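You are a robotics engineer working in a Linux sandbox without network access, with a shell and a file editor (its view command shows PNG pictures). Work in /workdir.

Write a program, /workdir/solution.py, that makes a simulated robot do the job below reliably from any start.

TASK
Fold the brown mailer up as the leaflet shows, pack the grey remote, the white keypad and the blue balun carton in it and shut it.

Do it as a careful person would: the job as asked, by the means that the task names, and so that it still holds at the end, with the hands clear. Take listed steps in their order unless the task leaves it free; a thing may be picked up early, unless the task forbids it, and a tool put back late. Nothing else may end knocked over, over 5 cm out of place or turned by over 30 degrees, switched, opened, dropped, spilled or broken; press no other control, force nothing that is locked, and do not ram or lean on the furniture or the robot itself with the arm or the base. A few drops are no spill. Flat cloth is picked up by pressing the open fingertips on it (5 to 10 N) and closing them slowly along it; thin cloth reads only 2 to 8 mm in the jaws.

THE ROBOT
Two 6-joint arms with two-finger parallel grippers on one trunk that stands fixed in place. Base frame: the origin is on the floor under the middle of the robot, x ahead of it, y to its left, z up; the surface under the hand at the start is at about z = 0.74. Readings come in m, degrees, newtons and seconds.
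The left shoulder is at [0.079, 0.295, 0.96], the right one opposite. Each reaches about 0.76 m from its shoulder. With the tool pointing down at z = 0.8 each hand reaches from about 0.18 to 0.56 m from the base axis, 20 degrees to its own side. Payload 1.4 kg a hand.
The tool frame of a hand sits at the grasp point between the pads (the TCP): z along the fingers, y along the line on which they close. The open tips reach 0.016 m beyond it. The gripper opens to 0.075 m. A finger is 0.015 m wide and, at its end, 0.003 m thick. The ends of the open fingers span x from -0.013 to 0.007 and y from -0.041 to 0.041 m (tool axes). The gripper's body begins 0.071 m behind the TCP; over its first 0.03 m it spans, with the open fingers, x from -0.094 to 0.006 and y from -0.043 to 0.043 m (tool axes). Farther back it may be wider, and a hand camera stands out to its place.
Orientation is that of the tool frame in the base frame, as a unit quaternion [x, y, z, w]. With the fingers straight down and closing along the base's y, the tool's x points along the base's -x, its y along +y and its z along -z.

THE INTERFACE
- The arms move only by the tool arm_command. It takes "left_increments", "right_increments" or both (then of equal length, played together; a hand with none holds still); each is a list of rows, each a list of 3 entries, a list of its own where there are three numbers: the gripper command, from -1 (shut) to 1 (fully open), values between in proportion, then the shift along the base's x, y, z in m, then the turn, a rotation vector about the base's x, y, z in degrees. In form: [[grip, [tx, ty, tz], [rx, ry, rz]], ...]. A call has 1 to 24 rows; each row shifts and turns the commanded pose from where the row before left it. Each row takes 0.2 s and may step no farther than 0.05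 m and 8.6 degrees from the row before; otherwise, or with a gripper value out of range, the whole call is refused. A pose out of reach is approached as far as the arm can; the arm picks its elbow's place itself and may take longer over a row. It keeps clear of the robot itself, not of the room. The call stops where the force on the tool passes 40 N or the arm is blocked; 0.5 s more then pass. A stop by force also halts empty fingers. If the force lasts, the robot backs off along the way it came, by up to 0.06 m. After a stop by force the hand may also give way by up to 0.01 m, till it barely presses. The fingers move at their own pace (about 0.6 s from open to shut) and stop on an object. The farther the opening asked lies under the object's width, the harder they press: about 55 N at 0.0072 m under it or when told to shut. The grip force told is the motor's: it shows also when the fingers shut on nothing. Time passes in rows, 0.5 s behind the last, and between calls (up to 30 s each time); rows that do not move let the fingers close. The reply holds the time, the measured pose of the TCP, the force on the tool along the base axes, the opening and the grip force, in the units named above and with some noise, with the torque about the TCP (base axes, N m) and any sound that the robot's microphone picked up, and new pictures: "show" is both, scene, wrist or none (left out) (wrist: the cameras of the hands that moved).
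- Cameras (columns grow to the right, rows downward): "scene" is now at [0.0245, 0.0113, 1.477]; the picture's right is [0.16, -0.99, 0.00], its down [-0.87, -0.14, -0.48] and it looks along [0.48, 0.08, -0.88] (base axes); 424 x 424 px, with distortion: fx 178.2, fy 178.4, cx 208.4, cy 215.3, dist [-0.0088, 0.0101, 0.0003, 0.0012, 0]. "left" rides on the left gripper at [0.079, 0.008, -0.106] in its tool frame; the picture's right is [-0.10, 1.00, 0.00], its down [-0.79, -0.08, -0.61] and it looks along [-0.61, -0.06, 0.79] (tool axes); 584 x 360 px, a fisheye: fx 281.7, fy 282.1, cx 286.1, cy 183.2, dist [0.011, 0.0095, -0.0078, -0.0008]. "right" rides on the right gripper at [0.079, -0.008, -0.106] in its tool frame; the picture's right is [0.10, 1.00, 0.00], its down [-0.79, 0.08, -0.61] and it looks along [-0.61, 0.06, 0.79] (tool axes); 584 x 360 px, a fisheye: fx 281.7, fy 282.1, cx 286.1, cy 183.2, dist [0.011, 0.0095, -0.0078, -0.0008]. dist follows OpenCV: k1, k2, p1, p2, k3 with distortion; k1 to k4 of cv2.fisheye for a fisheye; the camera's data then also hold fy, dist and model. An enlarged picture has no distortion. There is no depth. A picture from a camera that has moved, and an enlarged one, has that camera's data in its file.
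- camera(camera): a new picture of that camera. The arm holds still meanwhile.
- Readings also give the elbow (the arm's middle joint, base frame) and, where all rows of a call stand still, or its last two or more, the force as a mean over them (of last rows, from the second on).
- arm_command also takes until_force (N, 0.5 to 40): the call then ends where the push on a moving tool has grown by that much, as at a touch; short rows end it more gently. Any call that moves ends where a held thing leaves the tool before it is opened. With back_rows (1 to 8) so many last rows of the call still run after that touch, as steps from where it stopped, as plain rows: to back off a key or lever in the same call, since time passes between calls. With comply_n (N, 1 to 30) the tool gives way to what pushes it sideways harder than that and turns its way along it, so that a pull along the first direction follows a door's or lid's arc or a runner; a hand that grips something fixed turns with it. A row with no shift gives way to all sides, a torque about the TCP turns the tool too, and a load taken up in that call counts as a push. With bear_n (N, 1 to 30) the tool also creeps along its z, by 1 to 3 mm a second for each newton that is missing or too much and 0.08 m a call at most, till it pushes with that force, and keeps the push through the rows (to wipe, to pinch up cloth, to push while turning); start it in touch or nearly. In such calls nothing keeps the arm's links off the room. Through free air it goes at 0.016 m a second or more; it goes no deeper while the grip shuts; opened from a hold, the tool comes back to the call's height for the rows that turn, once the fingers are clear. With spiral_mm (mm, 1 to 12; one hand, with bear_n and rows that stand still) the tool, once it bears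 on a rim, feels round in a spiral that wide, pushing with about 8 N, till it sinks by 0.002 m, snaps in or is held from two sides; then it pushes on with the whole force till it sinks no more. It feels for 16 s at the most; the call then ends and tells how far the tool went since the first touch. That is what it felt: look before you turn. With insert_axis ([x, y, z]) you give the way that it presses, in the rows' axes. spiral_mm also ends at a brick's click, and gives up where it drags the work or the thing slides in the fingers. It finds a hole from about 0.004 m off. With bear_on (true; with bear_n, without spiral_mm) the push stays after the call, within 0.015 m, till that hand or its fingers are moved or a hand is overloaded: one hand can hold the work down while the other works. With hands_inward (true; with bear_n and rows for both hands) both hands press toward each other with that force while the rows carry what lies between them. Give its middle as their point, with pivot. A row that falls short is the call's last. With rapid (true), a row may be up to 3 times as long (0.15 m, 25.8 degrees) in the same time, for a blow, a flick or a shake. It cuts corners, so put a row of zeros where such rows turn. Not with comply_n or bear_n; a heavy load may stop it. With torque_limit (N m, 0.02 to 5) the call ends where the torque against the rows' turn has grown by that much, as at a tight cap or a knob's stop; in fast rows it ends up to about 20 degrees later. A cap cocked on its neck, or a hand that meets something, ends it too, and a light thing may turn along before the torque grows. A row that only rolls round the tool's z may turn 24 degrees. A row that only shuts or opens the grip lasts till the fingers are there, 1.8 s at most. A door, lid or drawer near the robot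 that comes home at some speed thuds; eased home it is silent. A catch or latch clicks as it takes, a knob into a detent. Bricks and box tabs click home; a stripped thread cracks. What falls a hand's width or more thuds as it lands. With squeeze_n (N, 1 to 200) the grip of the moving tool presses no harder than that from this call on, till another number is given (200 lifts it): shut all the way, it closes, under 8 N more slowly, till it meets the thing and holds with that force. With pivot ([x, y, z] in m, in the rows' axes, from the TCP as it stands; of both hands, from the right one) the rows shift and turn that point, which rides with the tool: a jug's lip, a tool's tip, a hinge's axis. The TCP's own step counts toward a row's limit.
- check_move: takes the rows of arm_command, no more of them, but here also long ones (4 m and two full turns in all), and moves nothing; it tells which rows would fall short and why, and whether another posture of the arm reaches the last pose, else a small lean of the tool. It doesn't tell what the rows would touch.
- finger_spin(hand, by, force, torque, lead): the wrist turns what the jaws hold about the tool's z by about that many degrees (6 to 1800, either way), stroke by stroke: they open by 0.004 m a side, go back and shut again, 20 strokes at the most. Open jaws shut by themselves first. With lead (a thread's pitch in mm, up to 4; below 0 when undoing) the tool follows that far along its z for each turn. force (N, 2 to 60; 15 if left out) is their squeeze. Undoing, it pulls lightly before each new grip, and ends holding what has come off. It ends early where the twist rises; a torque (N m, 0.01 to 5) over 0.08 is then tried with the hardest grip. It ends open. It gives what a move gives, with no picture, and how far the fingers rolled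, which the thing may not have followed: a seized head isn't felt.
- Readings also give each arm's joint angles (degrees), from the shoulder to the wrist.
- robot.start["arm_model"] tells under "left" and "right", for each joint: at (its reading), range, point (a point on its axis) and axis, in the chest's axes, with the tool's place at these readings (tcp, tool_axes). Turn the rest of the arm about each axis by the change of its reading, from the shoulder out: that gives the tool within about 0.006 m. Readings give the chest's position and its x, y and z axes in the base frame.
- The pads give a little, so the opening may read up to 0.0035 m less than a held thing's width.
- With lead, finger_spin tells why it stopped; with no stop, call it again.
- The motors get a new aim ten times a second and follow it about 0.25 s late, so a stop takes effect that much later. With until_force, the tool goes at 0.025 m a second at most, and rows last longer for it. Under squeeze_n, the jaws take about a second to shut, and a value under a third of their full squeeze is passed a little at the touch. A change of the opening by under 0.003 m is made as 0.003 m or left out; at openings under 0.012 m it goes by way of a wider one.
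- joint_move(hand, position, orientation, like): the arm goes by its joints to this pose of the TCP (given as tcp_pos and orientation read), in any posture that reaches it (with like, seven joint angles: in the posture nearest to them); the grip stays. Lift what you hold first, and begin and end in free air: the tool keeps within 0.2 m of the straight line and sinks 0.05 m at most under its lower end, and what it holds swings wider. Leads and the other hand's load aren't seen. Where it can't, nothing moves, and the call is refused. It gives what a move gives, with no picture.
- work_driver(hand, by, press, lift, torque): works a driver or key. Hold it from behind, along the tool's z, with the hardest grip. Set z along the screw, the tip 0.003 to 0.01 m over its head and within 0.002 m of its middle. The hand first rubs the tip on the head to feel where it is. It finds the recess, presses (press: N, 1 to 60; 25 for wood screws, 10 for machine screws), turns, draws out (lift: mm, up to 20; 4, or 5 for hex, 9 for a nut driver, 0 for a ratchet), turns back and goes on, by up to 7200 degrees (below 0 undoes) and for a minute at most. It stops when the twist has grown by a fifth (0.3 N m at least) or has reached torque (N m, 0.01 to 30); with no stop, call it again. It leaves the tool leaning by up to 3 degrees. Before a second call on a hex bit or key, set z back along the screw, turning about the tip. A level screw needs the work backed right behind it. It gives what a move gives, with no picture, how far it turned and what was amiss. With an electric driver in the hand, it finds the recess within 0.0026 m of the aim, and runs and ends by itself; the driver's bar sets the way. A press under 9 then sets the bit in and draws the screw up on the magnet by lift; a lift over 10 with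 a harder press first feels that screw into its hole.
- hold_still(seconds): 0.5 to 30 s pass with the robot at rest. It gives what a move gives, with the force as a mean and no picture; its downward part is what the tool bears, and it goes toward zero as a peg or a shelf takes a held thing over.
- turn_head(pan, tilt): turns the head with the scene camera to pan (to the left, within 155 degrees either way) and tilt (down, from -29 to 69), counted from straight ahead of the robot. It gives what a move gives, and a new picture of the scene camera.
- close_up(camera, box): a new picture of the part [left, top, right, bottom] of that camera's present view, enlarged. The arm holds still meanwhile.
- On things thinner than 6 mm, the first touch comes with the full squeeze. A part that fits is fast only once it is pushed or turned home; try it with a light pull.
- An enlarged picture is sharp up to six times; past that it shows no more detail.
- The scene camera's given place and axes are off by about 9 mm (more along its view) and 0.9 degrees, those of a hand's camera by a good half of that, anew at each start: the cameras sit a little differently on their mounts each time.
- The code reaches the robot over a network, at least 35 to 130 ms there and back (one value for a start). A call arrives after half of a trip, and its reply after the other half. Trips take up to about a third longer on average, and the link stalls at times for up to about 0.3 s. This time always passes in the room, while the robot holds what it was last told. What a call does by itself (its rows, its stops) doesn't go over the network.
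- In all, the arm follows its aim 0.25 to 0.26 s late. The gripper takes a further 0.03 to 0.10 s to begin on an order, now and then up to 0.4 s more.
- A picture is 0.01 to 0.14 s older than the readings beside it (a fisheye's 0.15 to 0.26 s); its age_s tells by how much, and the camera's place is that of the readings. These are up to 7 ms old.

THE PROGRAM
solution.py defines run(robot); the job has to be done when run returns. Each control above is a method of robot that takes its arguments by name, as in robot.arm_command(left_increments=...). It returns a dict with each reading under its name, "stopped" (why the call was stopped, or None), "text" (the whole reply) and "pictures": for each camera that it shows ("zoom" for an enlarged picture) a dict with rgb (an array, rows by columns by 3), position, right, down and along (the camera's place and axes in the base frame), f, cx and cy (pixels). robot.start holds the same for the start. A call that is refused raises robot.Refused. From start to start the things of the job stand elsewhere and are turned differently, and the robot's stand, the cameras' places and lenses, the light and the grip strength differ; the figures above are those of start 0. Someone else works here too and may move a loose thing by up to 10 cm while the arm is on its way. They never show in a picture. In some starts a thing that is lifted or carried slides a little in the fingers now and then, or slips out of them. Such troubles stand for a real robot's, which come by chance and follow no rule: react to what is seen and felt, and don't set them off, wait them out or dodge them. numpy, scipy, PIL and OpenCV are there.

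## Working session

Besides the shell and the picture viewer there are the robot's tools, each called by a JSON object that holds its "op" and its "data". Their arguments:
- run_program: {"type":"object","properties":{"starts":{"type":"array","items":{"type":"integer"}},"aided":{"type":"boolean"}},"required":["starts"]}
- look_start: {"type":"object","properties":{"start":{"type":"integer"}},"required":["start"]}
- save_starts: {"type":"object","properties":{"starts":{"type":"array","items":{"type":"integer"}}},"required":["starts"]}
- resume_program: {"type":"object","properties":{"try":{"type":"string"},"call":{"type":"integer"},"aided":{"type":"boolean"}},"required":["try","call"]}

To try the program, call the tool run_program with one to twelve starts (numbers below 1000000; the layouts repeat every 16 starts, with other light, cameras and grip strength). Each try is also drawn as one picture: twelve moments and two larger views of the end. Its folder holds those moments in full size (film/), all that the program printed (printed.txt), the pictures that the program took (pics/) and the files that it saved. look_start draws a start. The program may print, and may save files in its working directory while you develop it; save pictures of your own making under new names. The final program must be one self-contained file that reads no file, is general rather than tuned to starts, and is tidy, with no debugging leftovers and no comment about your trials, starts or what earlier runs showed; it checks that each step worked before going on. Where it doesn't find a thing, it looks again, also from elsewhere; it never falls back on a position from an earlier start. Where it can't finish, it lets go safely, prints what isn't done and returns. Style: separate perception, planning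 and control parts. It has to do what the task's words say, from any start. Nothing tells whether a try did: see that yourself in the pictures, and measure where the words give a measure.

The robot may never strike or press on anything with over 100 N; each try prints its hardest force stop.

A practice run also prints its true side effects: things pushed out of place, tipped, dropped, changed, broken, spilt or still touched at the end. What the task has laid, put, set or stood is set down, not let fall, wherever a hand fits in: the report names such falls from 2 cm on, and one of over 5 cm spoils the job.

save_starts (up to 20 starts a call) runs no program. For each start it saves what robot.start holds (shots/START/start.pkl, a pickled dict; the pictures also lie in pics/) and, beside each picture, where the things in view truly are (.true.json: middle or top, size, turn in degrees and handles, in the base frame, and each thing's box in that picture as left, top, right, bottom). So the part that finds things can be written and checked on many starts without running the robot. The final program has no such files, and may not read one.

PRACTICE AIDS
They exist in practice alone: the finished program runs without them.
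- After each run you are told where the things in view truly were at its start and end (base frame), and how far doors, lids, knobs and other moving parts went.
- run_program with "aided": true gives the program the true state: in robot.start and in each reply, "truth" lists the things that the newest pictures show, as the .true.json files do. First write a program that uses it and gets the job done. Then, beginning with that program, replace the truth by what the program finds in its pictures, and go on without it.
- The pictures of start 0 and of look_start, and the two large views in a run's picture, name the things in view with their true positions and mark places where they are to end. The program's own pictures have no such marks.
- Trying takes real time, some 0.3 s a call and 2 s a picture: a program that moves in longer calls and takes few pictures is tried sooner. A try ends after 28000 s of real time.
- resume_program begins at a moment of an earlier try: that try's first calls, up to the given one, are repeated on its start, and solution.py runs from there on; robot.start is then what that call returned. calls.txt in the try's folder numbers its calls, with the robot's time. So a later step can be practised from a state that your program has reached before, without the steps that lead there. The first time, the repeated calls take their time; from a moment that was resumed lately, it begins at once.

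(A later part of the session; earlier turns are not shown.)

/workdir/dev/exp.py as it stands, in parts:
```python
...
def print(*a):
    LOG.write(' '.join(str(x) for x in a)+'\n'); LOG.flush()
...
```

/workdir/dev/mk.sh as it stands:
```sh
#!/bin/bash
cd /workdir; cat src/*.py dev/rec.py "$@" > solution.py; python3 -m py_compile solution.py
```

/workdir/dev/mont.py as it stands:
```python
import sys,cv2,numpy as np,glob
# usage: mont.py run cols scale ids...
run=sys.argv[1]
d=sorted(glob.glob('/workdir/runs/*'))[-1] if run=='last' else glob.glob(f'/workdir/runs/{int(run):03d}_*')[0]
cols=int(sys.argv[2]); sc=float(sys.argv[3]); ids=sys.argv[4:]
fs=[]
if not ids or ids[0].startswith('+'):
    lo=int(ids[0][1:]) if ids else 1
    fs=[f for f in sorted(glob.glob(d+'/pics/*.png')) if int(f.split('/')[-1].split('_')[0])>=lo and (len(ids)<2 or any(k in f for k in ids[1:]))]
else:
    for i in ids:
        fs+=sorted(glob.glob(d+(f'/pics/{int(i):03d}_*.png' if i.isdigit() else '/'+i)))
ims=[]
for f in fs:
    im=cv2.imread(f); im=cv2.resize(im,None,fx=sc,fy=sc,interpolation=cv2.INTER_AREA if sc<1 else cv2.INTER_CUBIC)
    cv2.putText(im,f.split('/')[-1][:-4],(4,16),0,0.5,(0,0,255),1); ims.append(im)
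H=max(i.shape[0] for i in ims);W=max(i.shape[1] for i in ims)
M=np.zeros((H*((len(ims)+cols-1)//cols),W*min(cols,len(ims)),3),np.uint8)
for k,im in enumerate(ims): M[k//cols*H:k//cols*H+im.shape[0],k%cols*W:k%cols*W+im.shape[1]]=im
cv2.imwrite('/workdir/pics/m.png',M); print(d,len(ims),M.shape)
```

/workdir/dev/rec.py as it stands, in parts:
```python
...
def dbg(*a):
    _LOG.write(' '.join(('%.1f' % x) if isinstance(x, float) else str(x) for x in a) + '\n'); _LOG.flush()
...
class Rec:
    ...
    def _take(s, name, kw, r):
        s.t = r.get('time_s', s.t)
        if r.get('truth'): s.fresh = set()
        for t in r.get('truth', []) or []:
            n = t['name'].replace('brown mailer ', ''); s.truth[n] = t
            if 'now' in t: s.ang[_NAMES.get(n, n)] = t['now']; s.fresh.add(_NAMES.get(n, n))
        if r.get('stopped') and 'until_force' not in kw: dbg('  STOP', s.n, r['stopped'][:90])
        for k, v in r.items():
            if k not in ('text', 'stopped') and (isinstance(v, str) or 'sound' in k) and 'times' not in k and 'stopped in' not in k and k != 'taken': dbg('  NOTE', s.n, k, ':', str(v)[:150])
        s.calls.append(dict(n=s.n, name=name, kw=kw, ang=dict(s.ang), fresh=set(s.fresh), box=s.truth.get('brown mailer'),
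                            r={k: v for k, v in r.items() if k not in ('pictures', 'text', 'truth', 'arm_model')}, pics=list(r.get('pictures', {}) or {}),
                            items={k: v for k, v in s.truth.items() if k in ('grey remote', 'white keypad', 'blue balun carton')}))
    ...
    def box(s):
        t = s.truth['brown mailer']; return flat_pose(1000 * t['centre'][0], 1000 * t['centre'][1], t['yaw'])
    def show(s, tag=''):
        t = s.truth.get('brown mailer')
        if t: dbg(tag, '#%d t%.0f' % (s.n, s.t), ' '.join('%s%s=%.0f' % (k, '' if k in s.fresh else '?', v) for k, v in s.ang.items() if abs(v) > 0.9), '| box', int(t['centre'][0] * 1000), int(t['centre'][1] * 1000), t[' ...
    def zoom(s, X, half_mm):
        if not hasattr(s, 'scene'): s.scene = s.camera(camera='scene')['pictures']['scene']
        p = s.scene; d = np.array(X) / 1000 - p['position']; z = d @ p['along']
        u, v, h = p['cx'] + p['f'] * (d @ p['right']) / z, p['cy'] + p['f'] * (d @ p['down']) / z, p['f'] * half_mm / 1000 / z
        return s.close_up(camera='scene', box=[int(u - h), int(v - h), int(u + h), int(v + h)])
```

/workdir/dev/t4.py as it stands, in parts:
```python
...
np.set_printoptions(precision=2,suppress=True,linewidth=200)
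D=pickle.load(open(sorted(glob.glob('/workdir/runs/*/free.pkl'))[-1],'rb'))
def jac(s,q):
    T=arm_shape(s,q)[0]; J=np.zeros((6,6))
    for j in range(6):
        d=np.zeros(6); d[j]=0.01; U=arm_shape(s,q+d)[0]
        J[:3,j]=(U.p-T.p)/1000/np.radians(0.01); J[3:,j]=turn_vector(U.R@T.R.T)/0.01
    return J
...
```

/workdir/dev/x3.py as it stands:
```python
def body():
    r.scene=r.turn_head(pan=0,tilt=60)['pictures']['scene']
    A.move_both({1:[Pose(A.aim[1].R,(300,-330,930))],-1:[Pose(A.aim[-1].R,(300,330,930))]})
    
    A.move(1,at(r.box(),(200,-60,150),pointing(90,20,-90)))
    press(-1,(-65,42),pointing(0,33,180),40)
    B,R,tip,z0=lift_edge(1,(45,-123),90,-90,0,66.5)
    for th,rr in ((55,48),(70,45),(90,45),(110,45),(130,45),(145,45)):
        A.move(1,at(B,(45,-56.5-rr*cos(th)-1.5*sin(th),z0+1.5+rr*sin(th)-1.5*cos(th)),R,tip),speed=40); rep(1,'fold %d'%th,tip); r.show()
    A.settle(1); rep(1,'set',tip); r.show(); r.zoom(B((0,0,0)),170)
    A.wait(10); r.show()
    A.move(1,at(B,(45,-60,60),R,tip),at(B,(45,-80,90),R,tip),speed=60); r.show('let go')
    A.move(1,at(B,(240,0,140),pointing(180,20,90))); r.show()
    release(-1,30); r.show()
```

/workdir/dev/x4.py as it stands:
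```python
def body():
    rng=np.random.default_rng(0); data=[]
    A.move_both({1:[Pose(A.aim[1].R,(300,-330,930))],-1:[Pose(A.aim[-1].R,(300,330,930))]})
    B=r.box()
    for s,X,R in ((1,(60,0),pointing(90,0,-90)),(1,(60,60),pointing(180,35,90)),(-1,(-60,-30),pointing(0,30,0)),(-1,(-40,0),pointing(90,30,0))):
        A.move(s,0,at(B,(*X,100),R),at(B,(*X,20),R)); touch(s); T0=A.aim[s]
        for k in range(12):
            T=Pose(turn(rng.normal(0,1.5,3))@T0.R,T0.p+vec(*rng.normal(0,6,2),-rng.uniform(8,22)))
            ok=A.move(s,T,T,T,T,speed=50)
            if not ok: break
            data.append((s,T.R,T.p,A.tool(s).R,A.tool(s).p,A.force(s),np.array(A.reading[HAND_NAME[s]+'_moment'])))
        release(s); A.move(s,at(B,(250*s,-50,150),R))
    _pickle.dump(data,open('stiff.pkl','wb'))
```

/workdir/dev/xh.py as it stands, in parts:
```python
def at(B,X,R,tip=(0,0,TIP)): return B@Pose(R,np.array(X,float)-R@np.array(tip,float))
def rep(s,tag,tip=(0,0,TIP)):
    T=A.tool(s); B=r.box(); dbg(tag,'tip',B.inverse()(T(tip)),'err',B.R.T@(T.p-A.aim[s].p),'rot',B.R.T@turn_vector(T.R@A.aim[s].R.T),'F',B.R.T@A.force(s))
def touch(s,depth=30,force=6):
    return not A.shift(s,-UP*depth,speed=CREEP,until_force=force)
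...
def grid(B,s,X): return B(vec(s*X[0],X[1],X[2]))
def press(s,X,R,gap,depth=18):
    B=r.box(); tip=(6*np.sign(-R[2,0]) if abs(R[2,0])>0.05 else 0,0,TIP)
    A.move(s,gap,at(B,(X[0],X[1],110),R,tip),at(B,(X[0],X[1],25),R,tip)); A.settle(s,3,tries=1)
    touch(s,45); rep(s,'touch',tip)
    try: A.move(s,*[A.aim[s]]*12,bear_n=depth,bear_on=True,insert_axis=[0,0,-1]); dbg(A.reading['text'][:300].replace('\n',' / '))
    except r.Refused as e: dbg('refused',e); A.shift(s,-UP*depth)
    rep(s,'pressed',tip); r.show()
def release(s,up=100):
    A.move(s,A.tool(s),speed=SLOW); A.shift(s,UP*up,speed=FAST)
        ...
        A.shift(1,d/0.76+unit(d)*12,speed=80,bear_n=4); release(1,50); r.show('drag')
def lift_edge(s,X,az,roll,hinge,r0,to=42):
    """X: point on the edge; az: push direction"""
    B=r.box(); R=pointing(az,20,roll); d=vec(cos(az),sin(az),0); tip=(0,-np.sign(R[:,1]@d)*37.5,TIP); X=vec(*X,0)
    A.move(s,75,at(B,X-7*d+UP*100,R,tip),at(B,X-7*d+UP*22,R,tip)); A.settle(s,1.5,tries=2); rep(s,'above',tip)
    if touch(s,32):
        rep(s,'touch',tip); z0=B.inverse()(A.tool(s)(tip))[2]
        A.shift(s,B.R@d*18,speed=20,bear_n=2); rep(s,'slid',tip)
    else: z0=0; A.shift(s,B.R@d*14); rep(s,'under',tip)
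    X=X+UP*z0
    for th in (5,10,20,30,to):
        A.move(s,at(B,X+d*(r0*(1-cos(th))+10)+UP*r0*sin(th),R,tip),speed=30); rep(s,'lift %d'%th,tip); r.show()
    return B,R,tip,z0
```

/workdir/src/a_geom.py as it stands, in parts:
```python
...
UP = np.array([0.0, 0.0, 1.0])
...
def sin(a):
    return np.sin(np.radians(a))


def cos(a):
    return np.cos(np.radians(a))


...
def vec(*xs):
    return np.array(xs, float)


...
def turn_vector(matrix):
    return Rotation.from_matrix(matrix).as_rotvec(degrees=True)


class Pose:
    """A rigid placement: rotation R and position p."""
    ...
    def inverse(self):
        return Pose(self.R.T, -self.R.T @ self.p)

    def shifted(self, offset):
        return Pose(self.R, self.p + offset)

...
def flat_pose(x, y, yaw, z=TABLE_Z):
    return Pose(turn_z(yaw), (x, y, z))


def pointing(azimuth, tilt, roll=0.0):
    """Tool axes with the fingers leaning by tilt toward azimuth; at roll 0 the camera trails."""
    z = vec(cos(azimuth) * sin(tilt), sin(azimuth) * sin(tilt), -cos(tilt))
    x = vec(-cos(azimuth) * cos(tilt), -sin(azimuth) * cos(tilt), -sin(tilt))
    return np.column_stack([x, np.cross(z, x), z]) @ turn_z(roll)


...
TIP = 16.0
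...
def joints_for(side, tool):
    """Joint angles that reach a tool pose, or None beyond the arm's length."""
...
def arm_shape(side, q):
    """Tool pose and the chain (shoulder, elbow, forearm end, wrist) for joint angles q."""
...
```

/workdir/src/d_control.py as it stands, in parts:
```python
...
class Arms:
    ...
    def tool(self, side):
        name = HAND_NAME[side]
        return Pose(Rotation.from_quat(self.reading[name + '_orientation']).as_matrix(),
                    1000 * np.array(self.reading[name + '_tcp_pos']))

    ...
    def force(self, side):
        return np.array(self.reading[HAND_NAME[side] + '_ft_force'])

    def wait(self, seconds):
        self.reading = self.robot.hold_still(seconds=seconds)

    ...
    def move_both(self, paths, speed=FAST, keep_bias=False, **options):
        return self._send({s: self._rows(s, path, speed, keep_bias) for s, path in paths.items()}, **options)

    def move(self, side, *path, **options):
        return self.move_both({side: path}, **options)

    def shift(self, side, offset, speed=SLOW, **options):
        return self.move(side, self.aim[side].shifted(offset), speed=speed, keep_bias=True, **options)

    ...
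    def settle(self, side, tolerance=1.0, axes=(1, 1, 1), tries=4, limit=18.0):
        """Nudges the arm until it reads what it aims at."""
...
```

```bash
cd /workdir; cat $(ls -d runs/* | tail -1)/log.txt | cut -c1-200; python3 - <<'E'
s=open('/workdir/dev/t4.py').read().split('ims=[]')[0].replace('free.pkl','stiff.pkl')
exec(s)
E_=[];T_=[]
for s,aR,ap,mR,mp,F,M in D:
    qc=joints_for(s,Pose(aR,ap)); qm=joints_for(s,Pose(mR,mp)); E_.append(np.radians(qc-qm)); T_.append(-jac(s,qm).T@np.r_[F,M])
E_=np.array(E_);T_=np.array(T_); print(len(D))
for j in range(6):
    a=np.polyfit(T_[:,j],E_[:,j],1); k0=(T_[:,j]@T_[:,j])/(T_[:,j]@E_[:,j])
    print(j,'kp %.1f off %.2f deg res %.2f deg; through zero %.1f; tau range'%(1/a[0],np.degrees(a[1]),np.degrees(np.std(np.polyval(a,T_[:,j])-E_[:,j])),k0),T_[:,j].min().round(2),T_[:,j].max().round(2))
for d in D[::4]: print(d[0],d[4]-d[2],d[5],d[6])
E
```

```text
  STOP 40 stopped in row 3 (left hand): the force on the tool passed its limit at 58 N (the readings
  NOTE 40 stops so far : 1, the hardest at 58 N
  NOTE 41 stops so far : 1, the hardest at 58 N
  NOTE 42 stops so far : 1, the hardest at 58 N
  NOTE 43 stops so far : 1, the hardest at 58 N
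  NOTE 44 stops so far : 1, the hardest at 58 N
  NOTE 45 stops so far : 1, the hardest at 58 N
  NOTE 46 stops so far : 1, the hardest at 58 N
  NOTE 47 stops so far : 1, the hardest at 58 N
  NOTE 48 stops so far : 1, the hardest at 58 N
  NOTE 49 stops so far : 1, the hardest at 58 N
  NOTE 50 stops so far : 1, the hardest at 58 N
  STOP 51 stopped in row 4 (left hand): the force on the tool passed its limit at 42 N (the readings
  NOTE 51 stops so far : 2, the hardest at 58 N
  NOTE 52 stops so far : 2, the hardest at 58 N
  NOTE 53 stops so far : 2, the hardest at 58 N
  NOTE 54 stops so far : 2, the hardest at 58 N
30
0 kp 348.8 off 0.02 deg res 0.12 deg; through zero 357.6; tau range -3.07 3.83
1 kp 627.5 off 0.53 deg res 0.21 deg; through zero 367.6; tau range 1.53 11.26
2 kp 575.2 off 0.01 deg res 0.28 deg; through zero 562.7; tau range -1.14 5.72
3 kp 51.8 off -1.11 deg res 1.06 deg; through zero 34.4; tau range -1.79 1.1
4 kp 17.0 off -0.11 deg res 1.05 deg; through zero 17.3; tau range -0.92 1.21
5 kp 10.8 off 0.33 deg res 0.43 deg; through zero 13.0; tau range -0.38 0.26
1 [-2.93 -0.09 14.68] [-3.1  4.8 30. ] [ 0.13  0.11 -0.08]
1 [ 2.73  0.25 12.71] [-0.4  4.6 26.2] [ 0.01  0.13 -0.01]
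1 [ 6.55 -0.47  7.02] [ 1.8  3.9 15.2] [-0.1   0.   -0.06]
1 [ 5.82  3.87 11.24] [ 0.3 -3.7 11.4] [-0.03  0.1  -0.07]
1 [ 0.21  4.98 17.13] [ 4.9 -5.5 14.5] [0.02 0.08 0.06]
1 [3.56 6.61 8.96] [1.3 1.3 4. ] [ 0.08 -0.06  0.04]
-1 [-1.75  4.82  4.3 ] [-7.1 11.  30.4] [ 0.08 -0.19  0.06]
-1 [-6.17 10.21  7.28] [-11.1   5.1  28. ] [-0.13 -0.05  0.1 ]
```

```bash
cd /workdir; sed -i "s/and k != 'taken':/and k not in ('taken', 'stops so far'):/" dev/rec.py; cat >> src/a_geom.py <<'E'


JOINT_STIFFNESS = vec(350, 400, 550, 35, 17, 11)


def leaning(side, tool, force, point=(0, 0, TIP)):
    """The pose to command so that a point of the tool, blocked where it is, presses with this force (N)."""
    q = joints_for(side, tool)
    if q is None:
        return tool
    before = arm_shape(side, q)[0]
    slopes = np.array([arm_shape(side, q + 0.1 * step)[0](point) - before(point) for step in np.eye(6)])
    torques = slopes @ np.asarray(force, float) / (1000 * np.radians(0.1))
    after = arm_shape(side, q + np.degrees(torques / JOINT_STIFFNESS))[0]
    return Pose(after.R @ before.R.T @ tool.R, tool.p + after.p - before.p)
E
python3 - <<'E'
s=open('dev/xh.py').read()
i=s.index('def press('); j=s.index('def release')
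s=s[:i]+'''def press(s,X,R,gap,F=22):
    B=r.box(); tip=(6*np.sign(-R[2,0]) if abs(R[2,0])>0.05 else 0,0,TIP)
    A.move(s,gap,at(B,(X[0],X[1],110),R,tip),at(B,(X[0],X[1],25),R,tip)); A.settle(s,3,tries=1)
    touch(s,45); T=A.aim[s]; want=F
    for k in range(3):
        A.move(s,leaning(s,T,-UP*want,tip),speed=30); got=A.force(s)[2]
        if abs(got-F)<4: break
        want+=F-got
    rep(s,'pressed %d'%k,tip); r.show()
'''+s[j:]
i=s.index('def lift_edge')
s=s[:i]+'''def lift_edge(s,X,az,roll,r0,to=42,tilt=10,F=7,verbose=True):
    """X: point on the edge; az: push direction"""
    B=r.box(); R=pointing(az,tilt,roll); d=vec(cos(az),sin(az),0); tip=(0,-np.sign(R[:,1]@d)*37.5,TIP); X=vec(*X,0)
    A.move(s,75,at(B,X-7*d+UP*100,R,tip),at(B,X-7*d+UP*22,R,tip)); A.settle(s,1.5,tries=2)
    touch(s,32); rep(s,'touch',tip)
    A.shift(s,B.R@d*24,speed=20,bear_n=2); rep(s,'slid',tip)
    T=A.tool(s); T=Pose(B.R@R,T(tip)-B.R@R@tip)
    for th in (0,5,10,20,30,to):
        A.move(s,leaning(s,T.shifted(B.R@(d*r0*(1-cos(th))+UP*r0*sin(th))),B.R@(F*(d*cos(th)-UP*sin(th)*0.5)),tip),speed=30)
        if verbose: rep(s,'lift %d'%th,tip); r.show()
    return B,R,tip,B.inverse()(T(tip))[2]
'''
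open('dev/xh.py','w').write(s)
s=open('dev/x3.py').read()
s=s.replace("-90,0,66.5","-90,66.5").replace("pointing(0,33,180),40","pointing(8,30,165),40").replace("rep(1,'fold %d'%th,tip); ","")
open('dev/x3.py','w').write(s)
E
dev/mk.sh dev/xh.py dev/x3.py; python3 - <<'E'
exec(open('/workdir/src/a_geom.py').read())
np.set_printoptions(precision=1,suppress=True)
B=flat_pose(373,-6,-83)
for a,t,ro in ((0,33,180),(8,30,165),(8,30,195),(0,30,0),(-10,30,180),(10,30,180)):
    R=pointing(a,t,ro); T=B@Pose(R,vec(-65,42,3)-R@(0,0,16)); L=leaning(-1,T,-22*UP)
    print(a,t,ro,joints_for(-1,T),L.p-T.p,turn_vector(L.R@T.R.T),R[2,1]*40)
E
```

```text
0 33 180 [ 17.   41.3 120.9   3.   60.2 118. ] [ -6.9  23.8 -28.5] [9.6 1.6 2. ] 2.6679618036874243e-15
8 30 165 [ 20.9  37.  128.   -3.7  66.1 144.9] [-11.6  23.5 -25.8] [8.  3.2 2.5] 5.176380902050419
8 30 195 [ 18.7  39.3 122.6   0.3  65.4 112.6] [ -8.7  23.5 -26.5] [8.9 1.7 1.5] -5.176380902050415
0 30 0 [ 28.4  37.9 110.   13.7  65.9 -50.7] [-10.   15.4 -13.5] [4.3 1.9 0.9] 0.0
-10 30 180 [ 16.9  43.9 111.6  16.6  61.  105.9] [ -4.4  23.8 -27.3] [9.7 0.3 1. ] 2.449293598294706e-15
10 30 180 [ 20.   37.7 126.8  -3.7  66.5 131.1] [-10.8  23.4 -26.2] [8.4 2.7 2. ] 2.449293598294706e-15
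```

```bash
cd /workdir; sed -i 's/press(-1,(-65,42),pointing(8,30,165),40)/press(-1,(-75,42),pointing(0,0,0),40)/; s/(45,/(55,/g' dev/x3.py; dev/mk.sh dev/xh.py dev/x3.py
```

```text
(no output)
```

{"op": "run_program", "data": {"starts": [5], "aided": true}}

```text
start 5: the program ran to its end; ended at 46 s after 32 calls; force stops 0; side effects: none; picture: runs/025_start5/film.png
truly, at the start (base frame, m): brown mailer middle [0.373, -0.006, 0.741], turned -83.0 degrees; grey remote middle [0.339, 0.347, 0.748], turned -123.0 degrees; brown mailer inside top [0.377, -0.005, 0.743], turned -83.0 degrees; white keypad middle [0.512, -0.228, 0.748], turned -46.0 degrees; blue balun carton middle [0.475, -0.409, 0.748], turned -29.0 degrees; brown mailer left front ear middle [0.27, 0.103, 0.741], turned to -0.0 degrees (shut 90.0, open 0.0); brown mailer left outer wall middle [0.357, 0.125, 0.741], turned to -0.0 degrees (shut 90.0, open 0.0); brown mailer left wall top middle [0.352, 0.162, 0.741], turned to 0.0 degrees (shut 90.0, open 0.0); brown mailer left inner wall middle [0.348, 0.198, 0.741], turned to 0.0 degrees (shut 90.0, open 0.0); brown mailer right front ear middle [0.3, -0.136, 0.741], turned to -0.0 degrees (shut 90.0, open 0.0); brown mailer right outer wall middle [0.389, -0.137, 0.741], turned to -0.0 degrees (shut 90.0, open 0.0); brown mailer front wall middle [0.284, -0.017, 0.741], turned to 0.0 degrees (shut 90.0, open 0.0); brown mailer right wall top middle [0.393, -0.173, 0.741], turned to 0.0 degrees (shut 90.0, open 0.0); brown mailer left back ear middle [0.446, 0.124, 0.741], turned to 0.0 degrees (shut 90.0, open 0.0); brown mailer right inner wall middle [0.398, -0.209, 0.741], turned to 0.0 degrees (shut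 90.0, open 0.0); brown mailer back wall middle [0.462, 0.005, 0.741], turned to -0.0 degrees (shut 90.0, open 0.0)
truly, at the end (base frame, m): brown mailer middle [0.388, -0.001, 0.742], turned -77.0 degrees; grey remote middle [0.339, 0.347, 0.748], turned -123.0 degrees; brown mailer inside top [0.392, 0.0, 0.743], turned -77.0 degrees; white keypad middle [0.512, -0.228, 0.748], turned -46.0 degrees; blue balun carton middle [0.475, -0.409, 0.748], turned -29.0 degrees; brown mailer right front ear middle [0.327, -0.138, 0.742], turned to 0.0 degrees (shut 90.0, open 0.0); brown mailer front wall middle [0.3, -0.021, 0.742], turned to 1.1 degrees (shut 90.0, open 0.0); brown mailer left back ear middle [0.448, 0.135, 0.742], turned to 0.0 degrees (shut 90.0, open 0.0); brown mailer back wall middle [0.476, 0.018, 0.742], turned to -0.0 degrees (shut 90.0, open 0.0); brown mailer left outer wall middle [0.359, 0.128, 0.742], turned to 0.0 degrees (shut 90.0, open 0.0); brown mailer right outer wall middle [0.417, -0.13, 0.742], turned to 0.1 degrees (shut 90.0, open 0.0); brown mailer left wall top middle [0.351, 0.164, 0.742], turned to 0.0 degrees (shut 90.0, open 0.0); brown mailer right wall top middle [0.425, -0.166, 0.742], turned to 0.0 degrees (shut 90.0, open 0.0); brown mailer left lid wing middle [0.538, 0.147, 0.742], turned to 0.0 degrees (shut 90.0, open 0.0); brown mailer left front ear middle [0.275, 0.097, 0.742], turned to 0.0 degrees (shut 90.0, open 0.0); brown mailer left inner wall middle [0.343, 0.199, 0.742], turned to -0.0 degrees (shut 90.0, open 0.0)
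truly, parts that move: brown mailer left front ear turns from 90 (shut) to 0 (open) degrees: -0 at the start, -0 to -0 on the way, 0 at the end; brown mailer left outer wall turns from 90 (shut) to 0 (open) degrees: -0 at the start, -0 to -0 on the way, 0 at the end; brown mailer left wall top turns from 90 (shut) to 0 (open) degrees: 0 at the start, 0 to 0 on the way, 0 at the end; brown mailer left inner wall turns from 90 (shut) to 0 (open) degrees: 0 at the start, 0 to 0 on the way, -0 at the end; brown mailer right front ear turns from 90 (shut) to 0 (open) degrees: -0 at the start, -0 to -0 on the way, 0 at the end; brown mailer right outer wall turns from 90 (shut) to 0 (open) degrees: -0 at the start, -0 to 0.1 on the way, 0.1 at the end; brown mailer front wall turns from 90 (shut) to 0 (open) degrees: 0 at the start, 0 to 1.2 on the way, 1.1 at the end; brown mailer right wall top turns from 90 (shut) to 0 (open) degrees: 0 at the start, 0 to 0 on the way, 0 at the end
```

```bash
cd /workdir; cat > dev/l.sh <<'E'
#!/bin/bash
cd /workdir; for d in $(ls -d runs/* | tail -${1:-1}); do echo $d; cut -c1-${2:-210} $d/log.txt; done
E
chmod +x dev/l.sh; dev/l.sh
```

```text
runs/025_start5
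pressed 1 tip [-73.3  41.7   0.5] err [-3.9  5.8 12.1] rot [ 2.   1.4 -0.2] F [ 2.7  2.  21.6]
 #9 t15  | box 373 -6 -83.0 
touch tip [  55.5 -130.3    1.9] err [0. 0. 0.] rot [0. 0. 0.] F [ 0.8 -1.3  3.3]
slid tip [  51.8 -125.1    1.9] err [-0.1 -5.  -0.8] rot [-1.3  0.2 -0.1] F [ 3.4 -4.1  2.3]
lift 0 tip [  52.3 -124.7    2.3] err [  0.1 -13.7  -4.4] rot [-3.9  0.9 -0.6] F [-4.   0.5  2. ]
 #15 t23  | box 384 -2 -80.0 
lift 5 tip [  49.7 -124.4    6.5] err [ 0.8 -8.4 -4.7] rot [-1.9  0.3 -0.1] F [-1.1 -0.1 -3. ]
 #16 t24 front=1 | box 388 -1 -78.0 
lift 10 tip [  45.5 -117.5   12.5] err [-1.5 -1.6 -3.5] rot [-0.4  0.6  0.1] F [-0.7 -0.  -3.1]
 #17 t24 front=1 | box 388 -1 -77.0 
lift 20 tip [  43.7 -112.9   23.5] err [-3.3  0.6 -3. ] rot [0.2 0.8 0. ] F [-0.5 -0.5 -2.8]
 #18 t25 front=1 | box 388 -1 -77.0 
lift 30 tip [  44.7 -109.1   33.6] err [-2.6  0.9 -2.8] rot [ 0.5  0.6 -0. ] F [-0.9 -0.7 -1.8]
 #19 t26 front=1 | box 388 -1 -77.0 
  NOTE 20 right hand out of reach, approached as far as the arm can : row 3 (row 3: the arm would meet the other arm; short by 0.004 m and 0.0 degrees)
lift 42 tip [  47.4 -107.2   39.6] err [0. 0. 0.] rot [0. 0. 0.] F [-1.  -2.3 -2.8]
 #20 t28 front=1 | box 388 -1 -77.0 
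  NOTE 21 right hand out of reach, approached as far as the arm can : row 1 (row 1: the arm would meet the other arm; short by 0.002 m and 3.0 degrees)
 #21 t28 front=1 | box 388 -1 -77.0 
  NOTE 22 right hand out of reach, approached as far as the arm can : row 1 (row 1: the arm would meet the other arm; short by 0.008 m and 1.0 degrees)
 #22 t29 front=1 | box 388 -1 -77.0 
  NOTE 23 right hand out of reach, approached as far as the arm can : row 1 (row 1: the arm would meet the other arm; short by 0.007 m and 1.0 degrees)
 #23 t30 front=1 | box 388 -1 -77.0 
  NOTE 24 right hand out of reach, approached as far as the arm can : row 1 (row 1: the arm would meet the other arm; short by 0.008 m and 0.0 degrees)
 #24 t30 front=1 | box 388 -1 -77.0 
  NOTE 25 right hand out of reach, approached as far as the arm can : row 1 (row 1: the arm would meet the other arm; short by 0.008 m and 0.0 degrees)
 #25 t31 front=1 | box 388 -1 -77.0 
  NOTE 26 right hand out of reach, approached as far as the arm can : row 1 (row 1: the arm would meet the other arm; short by 0.007 m and 0.0 degrees)
 #26 t32 front=1 | box 388 -1 -77.0 
set tip [  48.  -108.    40.2] err [0. 0. 0.] rot [0. 0. 0.] F [-1.9 -2.  -2. ]
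 #26 t32 front=1 | box 388 -1 -77.0 
 #28 t43 front=1 | box 388 -1 -77.0 
  NOTE 29 right hand out of reach, approached as far as the arm can : row 1 (row 1: the arm would meet the other arm; short by 0.011 m and 1.0 degrees)
let go #29 t43 front=1 | box 388 -1 -77.0 
  NOTE 30 right hand out of reach, approached as far as the arm can : row 1 (row 1: the arm would meet the other arm; short by 0.019 m and 8.0 degrees)
 #30 t44 front=1 | box 388 -1 -77.0 
 #32 t46 front=1 | box 388 -1 -77.0 
```

```bash
cd /workdir; python3 - <<'E'
s=open('dev/xh.py').read()
i=s.index('def lift_edge')
s=s[:i]+'''def lift_edge(s,X,az,roll,r0,to=45,tilt=15,F=4,gap=40,verbose=True):
    """X: point on the edge; az: push direction"""
    B=r.box(); R=pointing(az,tilt,roll); d=vec(cos(az),sin(az),0); tip=(0,-np.sign(R[:,1]@d)*gap/2,TIP); X=vec(*X,0)
    A.move(s,gap,at(B,X-7*d+UP*100,R,tip),at(B,X-7*d+UP*22,R,tip)); A.settle(s,1.5,tries=2)
    touch(s,32); rep(s,'touch',tip)
    A.shift(s,B.R@d*24,speed=20,bear_n=2); rep(s,'slid',tip)
    T=A.tool(s); T=Pose(B.R@R,T(tip)-B.R@R@tip)
    for th in (0,5,10,20,30,to):
        A.move(s,leaning(s,T.shifted(B.R@(d*r0*(1-cos(th))+UP*r0*sin(th))),B.R@(F*d),tip),speed=30)
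        if verbose: rep(s,'lift %d'%th,tip); r.show()
    A.shift(s,B.R@(-d*40+UP*10)); r.show('lifted')
    return B.inverse()(T(tip))[2]
'''
open('dev/xh.py','w').write(s)
E
cat > dev/x3.py <<'E'
def body():
    r.scene=r.turn_head(pan=0,tilt=60)['pictures']['scene']
    A.move_both({1:[Pose(A.aim[1].R,(300,-330,930))],-1:[Pose(A.aim[-1].R,(300,330,930))]})
    press(-1,(-30,0),pointing(0,0,0),40)
    z0=lift_edge(1,(146.5,-85),180,90,51.7)
    B=r.box(); R=pointing(180,58,90)
    A.move(1,0,at(B,(185,-95,50),R),at(B,(165,-95,z0+5),R)); A.settle(1); rep(1,'ready'); r.zoom(B((120,-80,0)),100)
    for x in (140,120,105): A.move(1,at(B,(x,-95,z0+4),R),speed=40,keep_bias=True); rep(1,'in'); r.show()
    r.zoom(B((120,-80,0)),100)
    for X in ((102,-95,12),(90,-97,14),(75,-97,16),(70,-90,35),(70,-75,45),(70,-60,45)): A.move(1,at(B,X,R),speed=40,keep_bias=True); rep(1,'up'); r.show()
    r.zoom(B((120,-80,0)),100)
E
dev/mk.sh dev/xh.py dev/x3.py
```

```text
(no output)
```

{"op": "run_program", "data": {"starts": [5], "aided": true}}

```text
start 5: the program ran to its end; ended at 40 s after 37 calls; force stops 0; side effects: spares box is still touched; picture: runs/026_start5/film.png
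truly, at the start (base frame, m): brown mailer middle [0.373, -0.006, 0.741], turned -83.0 degrees; grey remote middle [0.339, 0.347, 0.748], turned -123.0 degrees; brown mailer inside top [0.377, -0.005, 0.743], turned -83.0 degrees; white keypad middle [0.512, -0.228, 0.748], turned -46.0 degrees; blue balun carton middle [0.475, -0.409, 0.748], turned -29.0 degrees; brown mailer left front ear middle [0.27, 0.103, 0.741], turned to -0.0 degrees (shut 90.0, open 0.0); brown mailer left outer wall middle [0.357, 0.125, 0.741], turned to -0.0 degrees (shut 90.0, open 0.0); brown mailer left wall top middle [0.352, 0.162, 0.741], turned to 0.0 degrees (shut 90.0, open 0.0); brown mailer left inner wall middle [0.348, 0.198, 0.741], turned to 0.0 degrees (shut 90.0, open 0.0); brown mailer right front ear middle [0.3, -0.136, 0.741], turned to -0.0 degrees (shut 90.0, open 0.0); brown mailer right outer wall middle [0.389, -0.137, 0.741], turned to -0.0 degrees (shut 90.0, open 0.0); brown mailer front wall middle [0.284, -0.017, 0.741], turned to 0.0 degrees (shut 90.0, open 0.0); brown mailer right wall top middle [0.393, -0.173, 0.741], turned to 0.0 degrees (shut 90.0, open 0.0); brown mailer left back ear middle [0.446, 0.124, 0.741], turned to 0.0 degrees (shut 90.0, open 0.0); brown mailer right inner wall middle [0.398, -0.209, 0.741], turned to 0.0 degrees (shut 90.0, open 0.0); brown mailer back wall middle [0.462, 0.005, 0.741], turned to -0.0 degrees (shut 90.0, open 0.0)
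truly, at the end (base frame, m): brown mailer middle [0.373, 0.002, 0.741], turned -86.0 degrees; grey remote middle [0.339, 0.347, 0.748], turned -123.0 degrees; brown mailer inside top [0.377, 0.002, 0.743], turned -86.0 degrees; white keypad middle [0.512, -0.228, 0.748], turned -46.0 degrees; blue balun carton middle [0.475, -0.409, 0.748], turned -29.0 degrees; brown mailer right front ear middle [0.294, -0.124, 0.741], turned to 0.0 degrees (shut 90.0, open 0.0); brown mailer right outer wall middle [0.383, -0.129, 0.742], turned to 0.0 degrees (shut 90.0, open 0.0); brown mailer front wall middle [0.284, -0.005, 0.741], turned to 0.0 degrees (shut 90.0, open 0.0); brown mailer back wall middle [0.463, 0.009, 0.741], turned to -0.0 degrees (shut 90.0, open 0.0); brown mailer right wall top middle [0.386, -0.166, 0.742], turned to -0.0 degrees (shut 90.0, open 0.0); brown mailer left outer wall middle [0.363, 0.134, 0.742], turned to 0.0 degrees (shut 90.0, open 0.0); brown mailer left front ear middle [0.275, 0.115, 0.742], turned to 0.0 degrees (shut 90.0, open 0.0); brown mailer left back ear middle [0.452, 0.129, 0.742], turned to 0.0 degrees (shut 90.0, open 0.0); brown mailer right inner wall middle [0.389, -0.202, 0.742], turned to -0.0 degrees (shut 90.0, open 0.0); brown mailer left wall top middle [0.36, 0.171, 0.742], turned to -0.0 degrees (shut 90.0, open 0.0); brown mailer right back ear middle [0.471, -0.111, 0.742], turned to 0.0 degrees (shut 90.0, open 0.0)
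truly, parts that move: brown mailer left front ear turns from 90 (shut) to 0 (open) degrees: -0 at the start, -0 to -0 on the way, 0 at the end; brown mailer left outer wall turns from 90 (shut) to 0 (open) degrees: -0 at the start, -0 to -0 on the way, 0 at the end; brown mailer left wall top turns from 90 (shut) to 0 (open) degrees: 0 at the start, 0 to 0 on the way, -0 at the end; brown mailer left inner wall turns from 90 (shut) to 0 (open) degrees: 0 at the start, 0 to 0 on the way, -0 at the end; brown mailer right front ear turns from 90 (shut) to 0 (open) degrees: -0 at the start, -0 to -0 on the way, 0 at the end; brown mailer right outer wall turns from 90 (shut) to 0 (open) degrees: -0 at the start, -0 to -0 on the way, 0 at the end; brown mailer front wall turns from 90 (shut) to 0 (open) degrees: 0 at the start, 0 to 0 on the way, 0 at the end; brown mailer right wall top turns from 90 (shut) to 0 (open) degrees: 0 at the start, 0 to 0 on the way, -0 at the end
```

```bash
cd /workdir; dev/l.sh; python3 dev/mont.py last 3 1 +1 zoom
```

```text
runs/026_start5
pressed 1 tip [-26.9  -1.8   1. ] err [-2.4  4.8 11.4] rot [ 1.5  1.3 -0.1] F [-0.7 -0.8 19.3]
 #8 t12  | box 373 -6 -83.0 
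touch tip [152.3 -85.1   0.9] err [0. 0. 0.] rot [0. 0. 0.] F [3.2 0.8 2.1]
  NOTE 13 right hand out of reach, approached as far as the arm can : row 4 (row 4: the arm would meet the robot's body; short by 0.002 m and 0.0 degrees)
slid tip [150.3 -85.2   0.6] err [0. 0. 0.] rot [0. 0. 0.] F [7.1 0.3 7.1]
lift 0 tip [149.9 -85.3   0.6] err [ 7.3  0.1 -2.8] rot [ 0.4 -3.6 -0.1] F [ 7.6  5.5 11.2]
 #14 t20  | box 373 -6 -83.0 
lift 5 tip [137.1 -84.1   5.2] err [-9.  -1.4 -1.3] rot [-0.3  1.7 -0.5] F [ 0.1  4.2 -3.1]
 #15 t20  | box 372 -2 -84.0 
lift 10 tip [133.4 -81.5   9.6] err [-11.6   1.   -1.2] rot [ 0.4  2.8 -0.6] F [-0.1  0.8 -3.5]
 #16 t21  | box 372 -2 -84.0 
lift 20 tip [130.  -79.8  18.3] err [-12.7   2.7  -1.2] rot [ 0.5  2.9 -0.5] F [ 0.3  1.5 -4. ]
 #17 t22  | box 372 -2 -84.0 
lift 30 tip [127.2 -81.4  26.5] err [-11.6   1.2  -1.2] rot [ 0.4  2.9 -0.6] F [ 1.  -0.2 -4. ]
 #18 t23  | box 372 -2 -84.0 
lift 45 tip [117.9 -81.4  38.5] err [-12.7   1.4   0.2] rot [ 0.4  3.2 -0.6] F [ 0.   0.2 -3.1]
 #19 t24  | box 372 -2 -84.0 
lifted #20 t25  | box 372 -2 -84.0 
ready tip [164.9 -95.3   7.5] err [ 0.4 -0.3  1. ] rot [-0.8  3.6 -0.7] F [ 0.3  1.3 -0.6]
in tip [143.5 -99.2   5. ] err [ 1.3 -6.4 -0.4] rot [-1.7  3.2 -0.3] F [ 2.2  1.5 -4.1]
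 #27 t32  | box 372 -1 -85.0 
in tip [ 125.2 -100.1    5.3] err [ 2.1 -5.9 -0.1] rot [-1.8  3.2 -0.4] F [ 2.2  2.6 -2.5]
 #28 t33  | box 373 0 -85.0 
in tip [114.7 -99.2   5.8] err [ 3.  -6.4  0.4] rot [-1.8  3.3 -0.4] F [ 1.8  1.9 -3.7]
 #29 t34  | box 373 2 -86.0 
up tip [111.1 -96.1  12.6] err [ 2.4 -3.4 -0.3] rot [-1.   3.4 -0.4] F [ 1.6  2.1 -4.2]
 #31 t35  | box 373 2 -86.0 
up tip [ 99.6 -98.   15.4] err [ 2.9 -2.9  0.5] rot [-1.2  3.4 -0.3] F [ 2.1  2.7 -4.8]
 #32 t36  | box 373 2 -86.0 
up tip [ 83.8 -99.5  18.4] err [ 2.  -3.7  1.5] rot [-1.4  3.7 -0.2] F [ 0.8  2.3 -3.4]
 #33 t37  | box 373 2 -86.0 
up tip [ 77.9 -90.1  36.8] err [ 1.5 -1.3  0.8] rot [-0.3  4.1 -0.3] F [-0.1  0.  -4. ]
 #34 t38  | box 373 2 -86.0 
up tip [ 76.4 -75.5  45.9] err [ 0.4 -1.8 -0.1] rot [-0.5  4.1 -0.4] F [-0.7  0.  -3.9]
 #35 t39  | box 373 2 -86.0 
up tip [ 75.8 -59.3  48.7] err [ 0.4 -0.6  2.7] rot [-0.5  4.1 -0.7] F [-2.  -2.9  3. ]
 #36 t40  | box 373 2 -86.0 
/workdir/runs/026_start5 3 (424, 1272, 3)
```

View /workdir/pics/m.png

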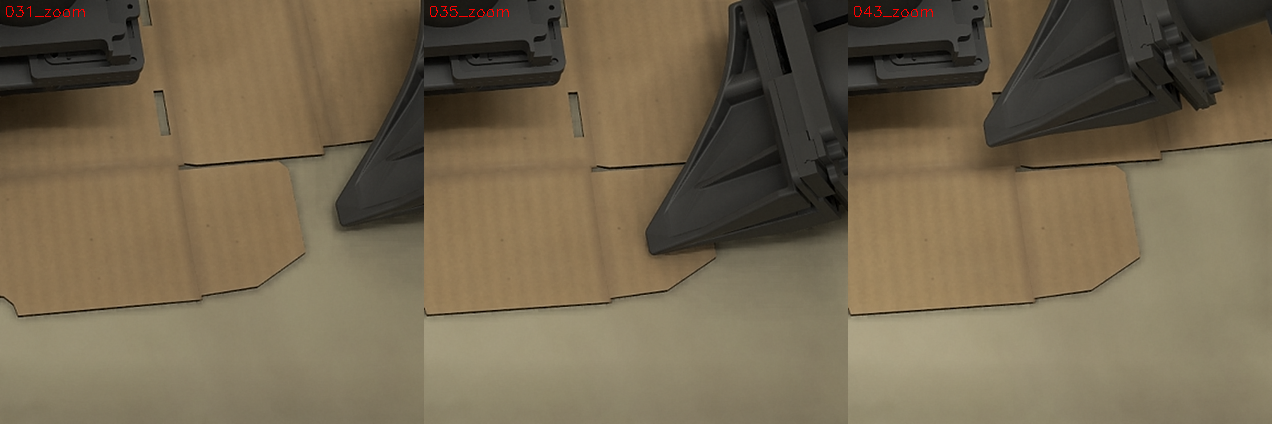

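```bash
cd /workdir; cat > dev/x4.py <<'E'
import re
def body():
    A.move_both({1:[Pose(A.aim[1].R,(330,-330,930))],-1:[Pose(A.aim[-1].R,(300,400,930))]})
    def probe(T0,T1):
        rows=[];at_=A.aim[1]
        for T in [Pose(T0.R,A.aim[1].p),T0]+[Pose(T0.R,T0.p+(T1.p-T0.p)*k/20) for k in range(1,21)]:
            rows.append([0,((T.p-at_.p)/1000).tolist(),turn_vector(T.R@at_.R.T).tolist()]); at_=T
        t=r.check_move(right_increments=rows)['text']; m=re.search(r'\(row (\d+): ([^;]*);',t)
        return ('%d %s'%(T0.p[0]+(T1.p-T0.p)[0]*(int(m.group(1))-2)/20,'B' if 'body' in m.group(2) else m.group(2)[:14])) if m else '-'
    for name,R in (('cam back',pointing(0,0,0)),('cam right',pointing(90,0,0)),('cam back tilt30',pointing(0,30,0)),('cam back side40',pointing(90,40,90))):
        for z in (756,850):
            dbg(name,z,[(y,probe(Pose(R,(400,y,z)),Pose(R,(160,y,z)))) for y in (0,-80,-160,-240,-320,-400)])
    press(-1,(-30,0),pointing(0,0,0),40)
    B=r.box(); R=pointing(180,0,90); tip=(0,0,TIP)
    A.move(1,0,at(B,(247,0,100),R),at(B,(247,0,20),R)); touch(1)
    for k in range(8):
        A.shift(1,B.R@vec(-6,0,0),speed=20,bear_n=2); A.wait(1); dbg(k,'tip',B.inverse()(A.tool(1)(tip)),'box',B.inverse()(r.box().p)[:2],'F',B.R.T@A.force(1),'holder',B.inverse()(A.tool(-1)(tip)),B.R.T@A.force(-1))
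    A.wait(10); dbg(B.inverse()(r.box().p)[:2])
    release(1,30); release(-1,30)
E
dev/mk.sh dev/xh.py dev/x4.py
```

```text
(no output)
```

{"op": "run_program", "data": {"starts": [5], "aided": true}}

```text
start 5: the program ran to its end; ended at 52 s after 78 calls; force stops 0; side effects: none; picture: runs/027_start5/film.png
truly, at the start (base frame, m): brown mailer middle [0.373, -0.006, 0.741], turned -83.0 degrees; grey remote middle [0.339, 0.347, 0.748], turned -123.0 degrees; brown mailer inside top [0.377, -0.005, 0.743], turned -83.0 degrees; white keypad middle [0.512, -0.228, 0.748], turned -46.0 degrees; blue balun carton middle [0.475, -0.409, 0.748], turned -29.0 degrees; brown mailer left front ear middle [0.27, 0.103, 0.741], turned to -0.0 degrees (shut 90.0, open 0.0); brown mailer left outer wall middle [0.357, 0.125, 0.741], turned to -0.0 degrees (shut 90.0, open 0.0); brown mailer left wall top middle [0.352, 0.162, 0.741], turned to 0.0 degrees (shut 90.0, open 0.0); brown mailer left inner wall middle [0.348, 0.198, 0.741], turned to 0.0 degrees (shut 90.0, open 0.0); brown mailer right front ear middle [0.3, -0.136, 0.741], turned to -0.0 degrees (shut 90.0, open 0.0); brown mailer right outer wall middle [0.389, -0.137, 0.741], turned to -0.0 degrees (shut 90.0, open 0.0); brown mailer front wall middle [0.284, -0.017, 0.741], turned to 0.0 degrees (shut 90.0, open 0.0); brown mailer right wall top middle [0.393, -0.173, 0.741], turned to 0.0 degrees (shut 90.0, open 0.0); brown mailer left back ear middle [0.446, 0.124, 0.741], turned to 0.0 degrees (shut 90.0, open 0.0); brown mailer right inner wall middle [0.398, -0.209, 0.741], turned to 0.0 degrees (shut 90.0, open 0.0); brown mailer back wall middle [0.462,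 0.005, 0.741], turned to -0.0 degrees (shut 90.0, open 0.0)
truly, at the end (base frame, m): brown mailer middle [0.371, 0.016, 0.741], turned -83.0 degrees; grey remote middle [0.339, 0.347, 0.748], turned -123.0 degrees; brown mailer inside top [0.375, 0.016, 0.743], turned -83.0 degrees; white keypad middle [0.512, -0.228, 0.748], turned -46.0 degrees; blue balun carton middle [0.475, -0.409, 0.748], turned -29.0 degrees; brown mailer right inner wall middle [0.396, -0.188, 0.742], turned to -0.0 degrees (shut 90.0, open 0.0); brown mailer right wall top middle [0.391, -0.152, 0.742], turned to 0.0 degrees (shut 90.0, open 0.0); brown mailer back wall middle [0.46, 0.027, 0.741], turned to -0.0 degrees (shut 90.0, open 0.0); brown mailer front wall middle [0.282, 0.005, 0.742], turned to 0.0 degrees (shut 90.0, open 0.0); brown mailer right outer wall middle [0.387, -0.115, 0.742], turned to 0.0 degrees (shut 90.0, open 0.0); brown mailer left outer wall middle [0.355, 0.147, 0.742], turned to 0.0 degrees (shut 90.0, open 0.0); brown mailer right front ear middle [0.297, -0.114, 0.742], turned to 0.0 degrees (shut 90.0, open 0.0); brown mailer left back ear middle [0.444, 0.146, 0.742], turned to 0.0 degrees (shut 90.0, open 0.0); brown mailer right back ear middle [0.473, -0.093, 0.742], turned to 0.0 degrees (shut 90.0, open 0.0); brown mailer left front ear middle [0.268, 0.124, 0.742], turned to 0.0 degrees (shut 90.0, open 0.0); brown mailer left wall top middle [0.35, 0.183, 0.742], turned to 0.0 degrees (shut 90.0, open 0.0)
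truly, parts that move: brown mailer left front ear turns from 90 (shut) to 0 (open) degrees: -0 at the start, -0 to -0 on the way, 0 at the end; brown mailer left outer wall turns from 90 (shut) to 0 (open) degrees: -0 at the start, -0 to -0 on the way, 0 at the end; brown mailer left wall top turns from 90 (shut) to 0 (open) degrees: 0 at the start, 0 to 0 on the way, 0 at the end; brown mailer left inner wall turns from 90 (shut) to 0 (open) degrees: 0 at the start, 0 to 0 on the way, -0 at the end; brown mailer right front ear turns from 90 (shut) to 0 (open) degrees: -0 at the start, -0 to -0 on the way, 0 at the end; brown mailer right outer wall turns from 90 (shut) to 0 (open) degrees: -0 at the start, -0 to -0 on the way, 0 at the end; brown mailer front wall turns from 90 (shut) to 0 (open) degrees: 0 at the start, 0 to 0 on the way, 0 at the end; brown mailer right wall top turns from 90 (shut) to 0 (open) degrees: 0 at the start, 0 to 0 on the way, 0 at the end
```

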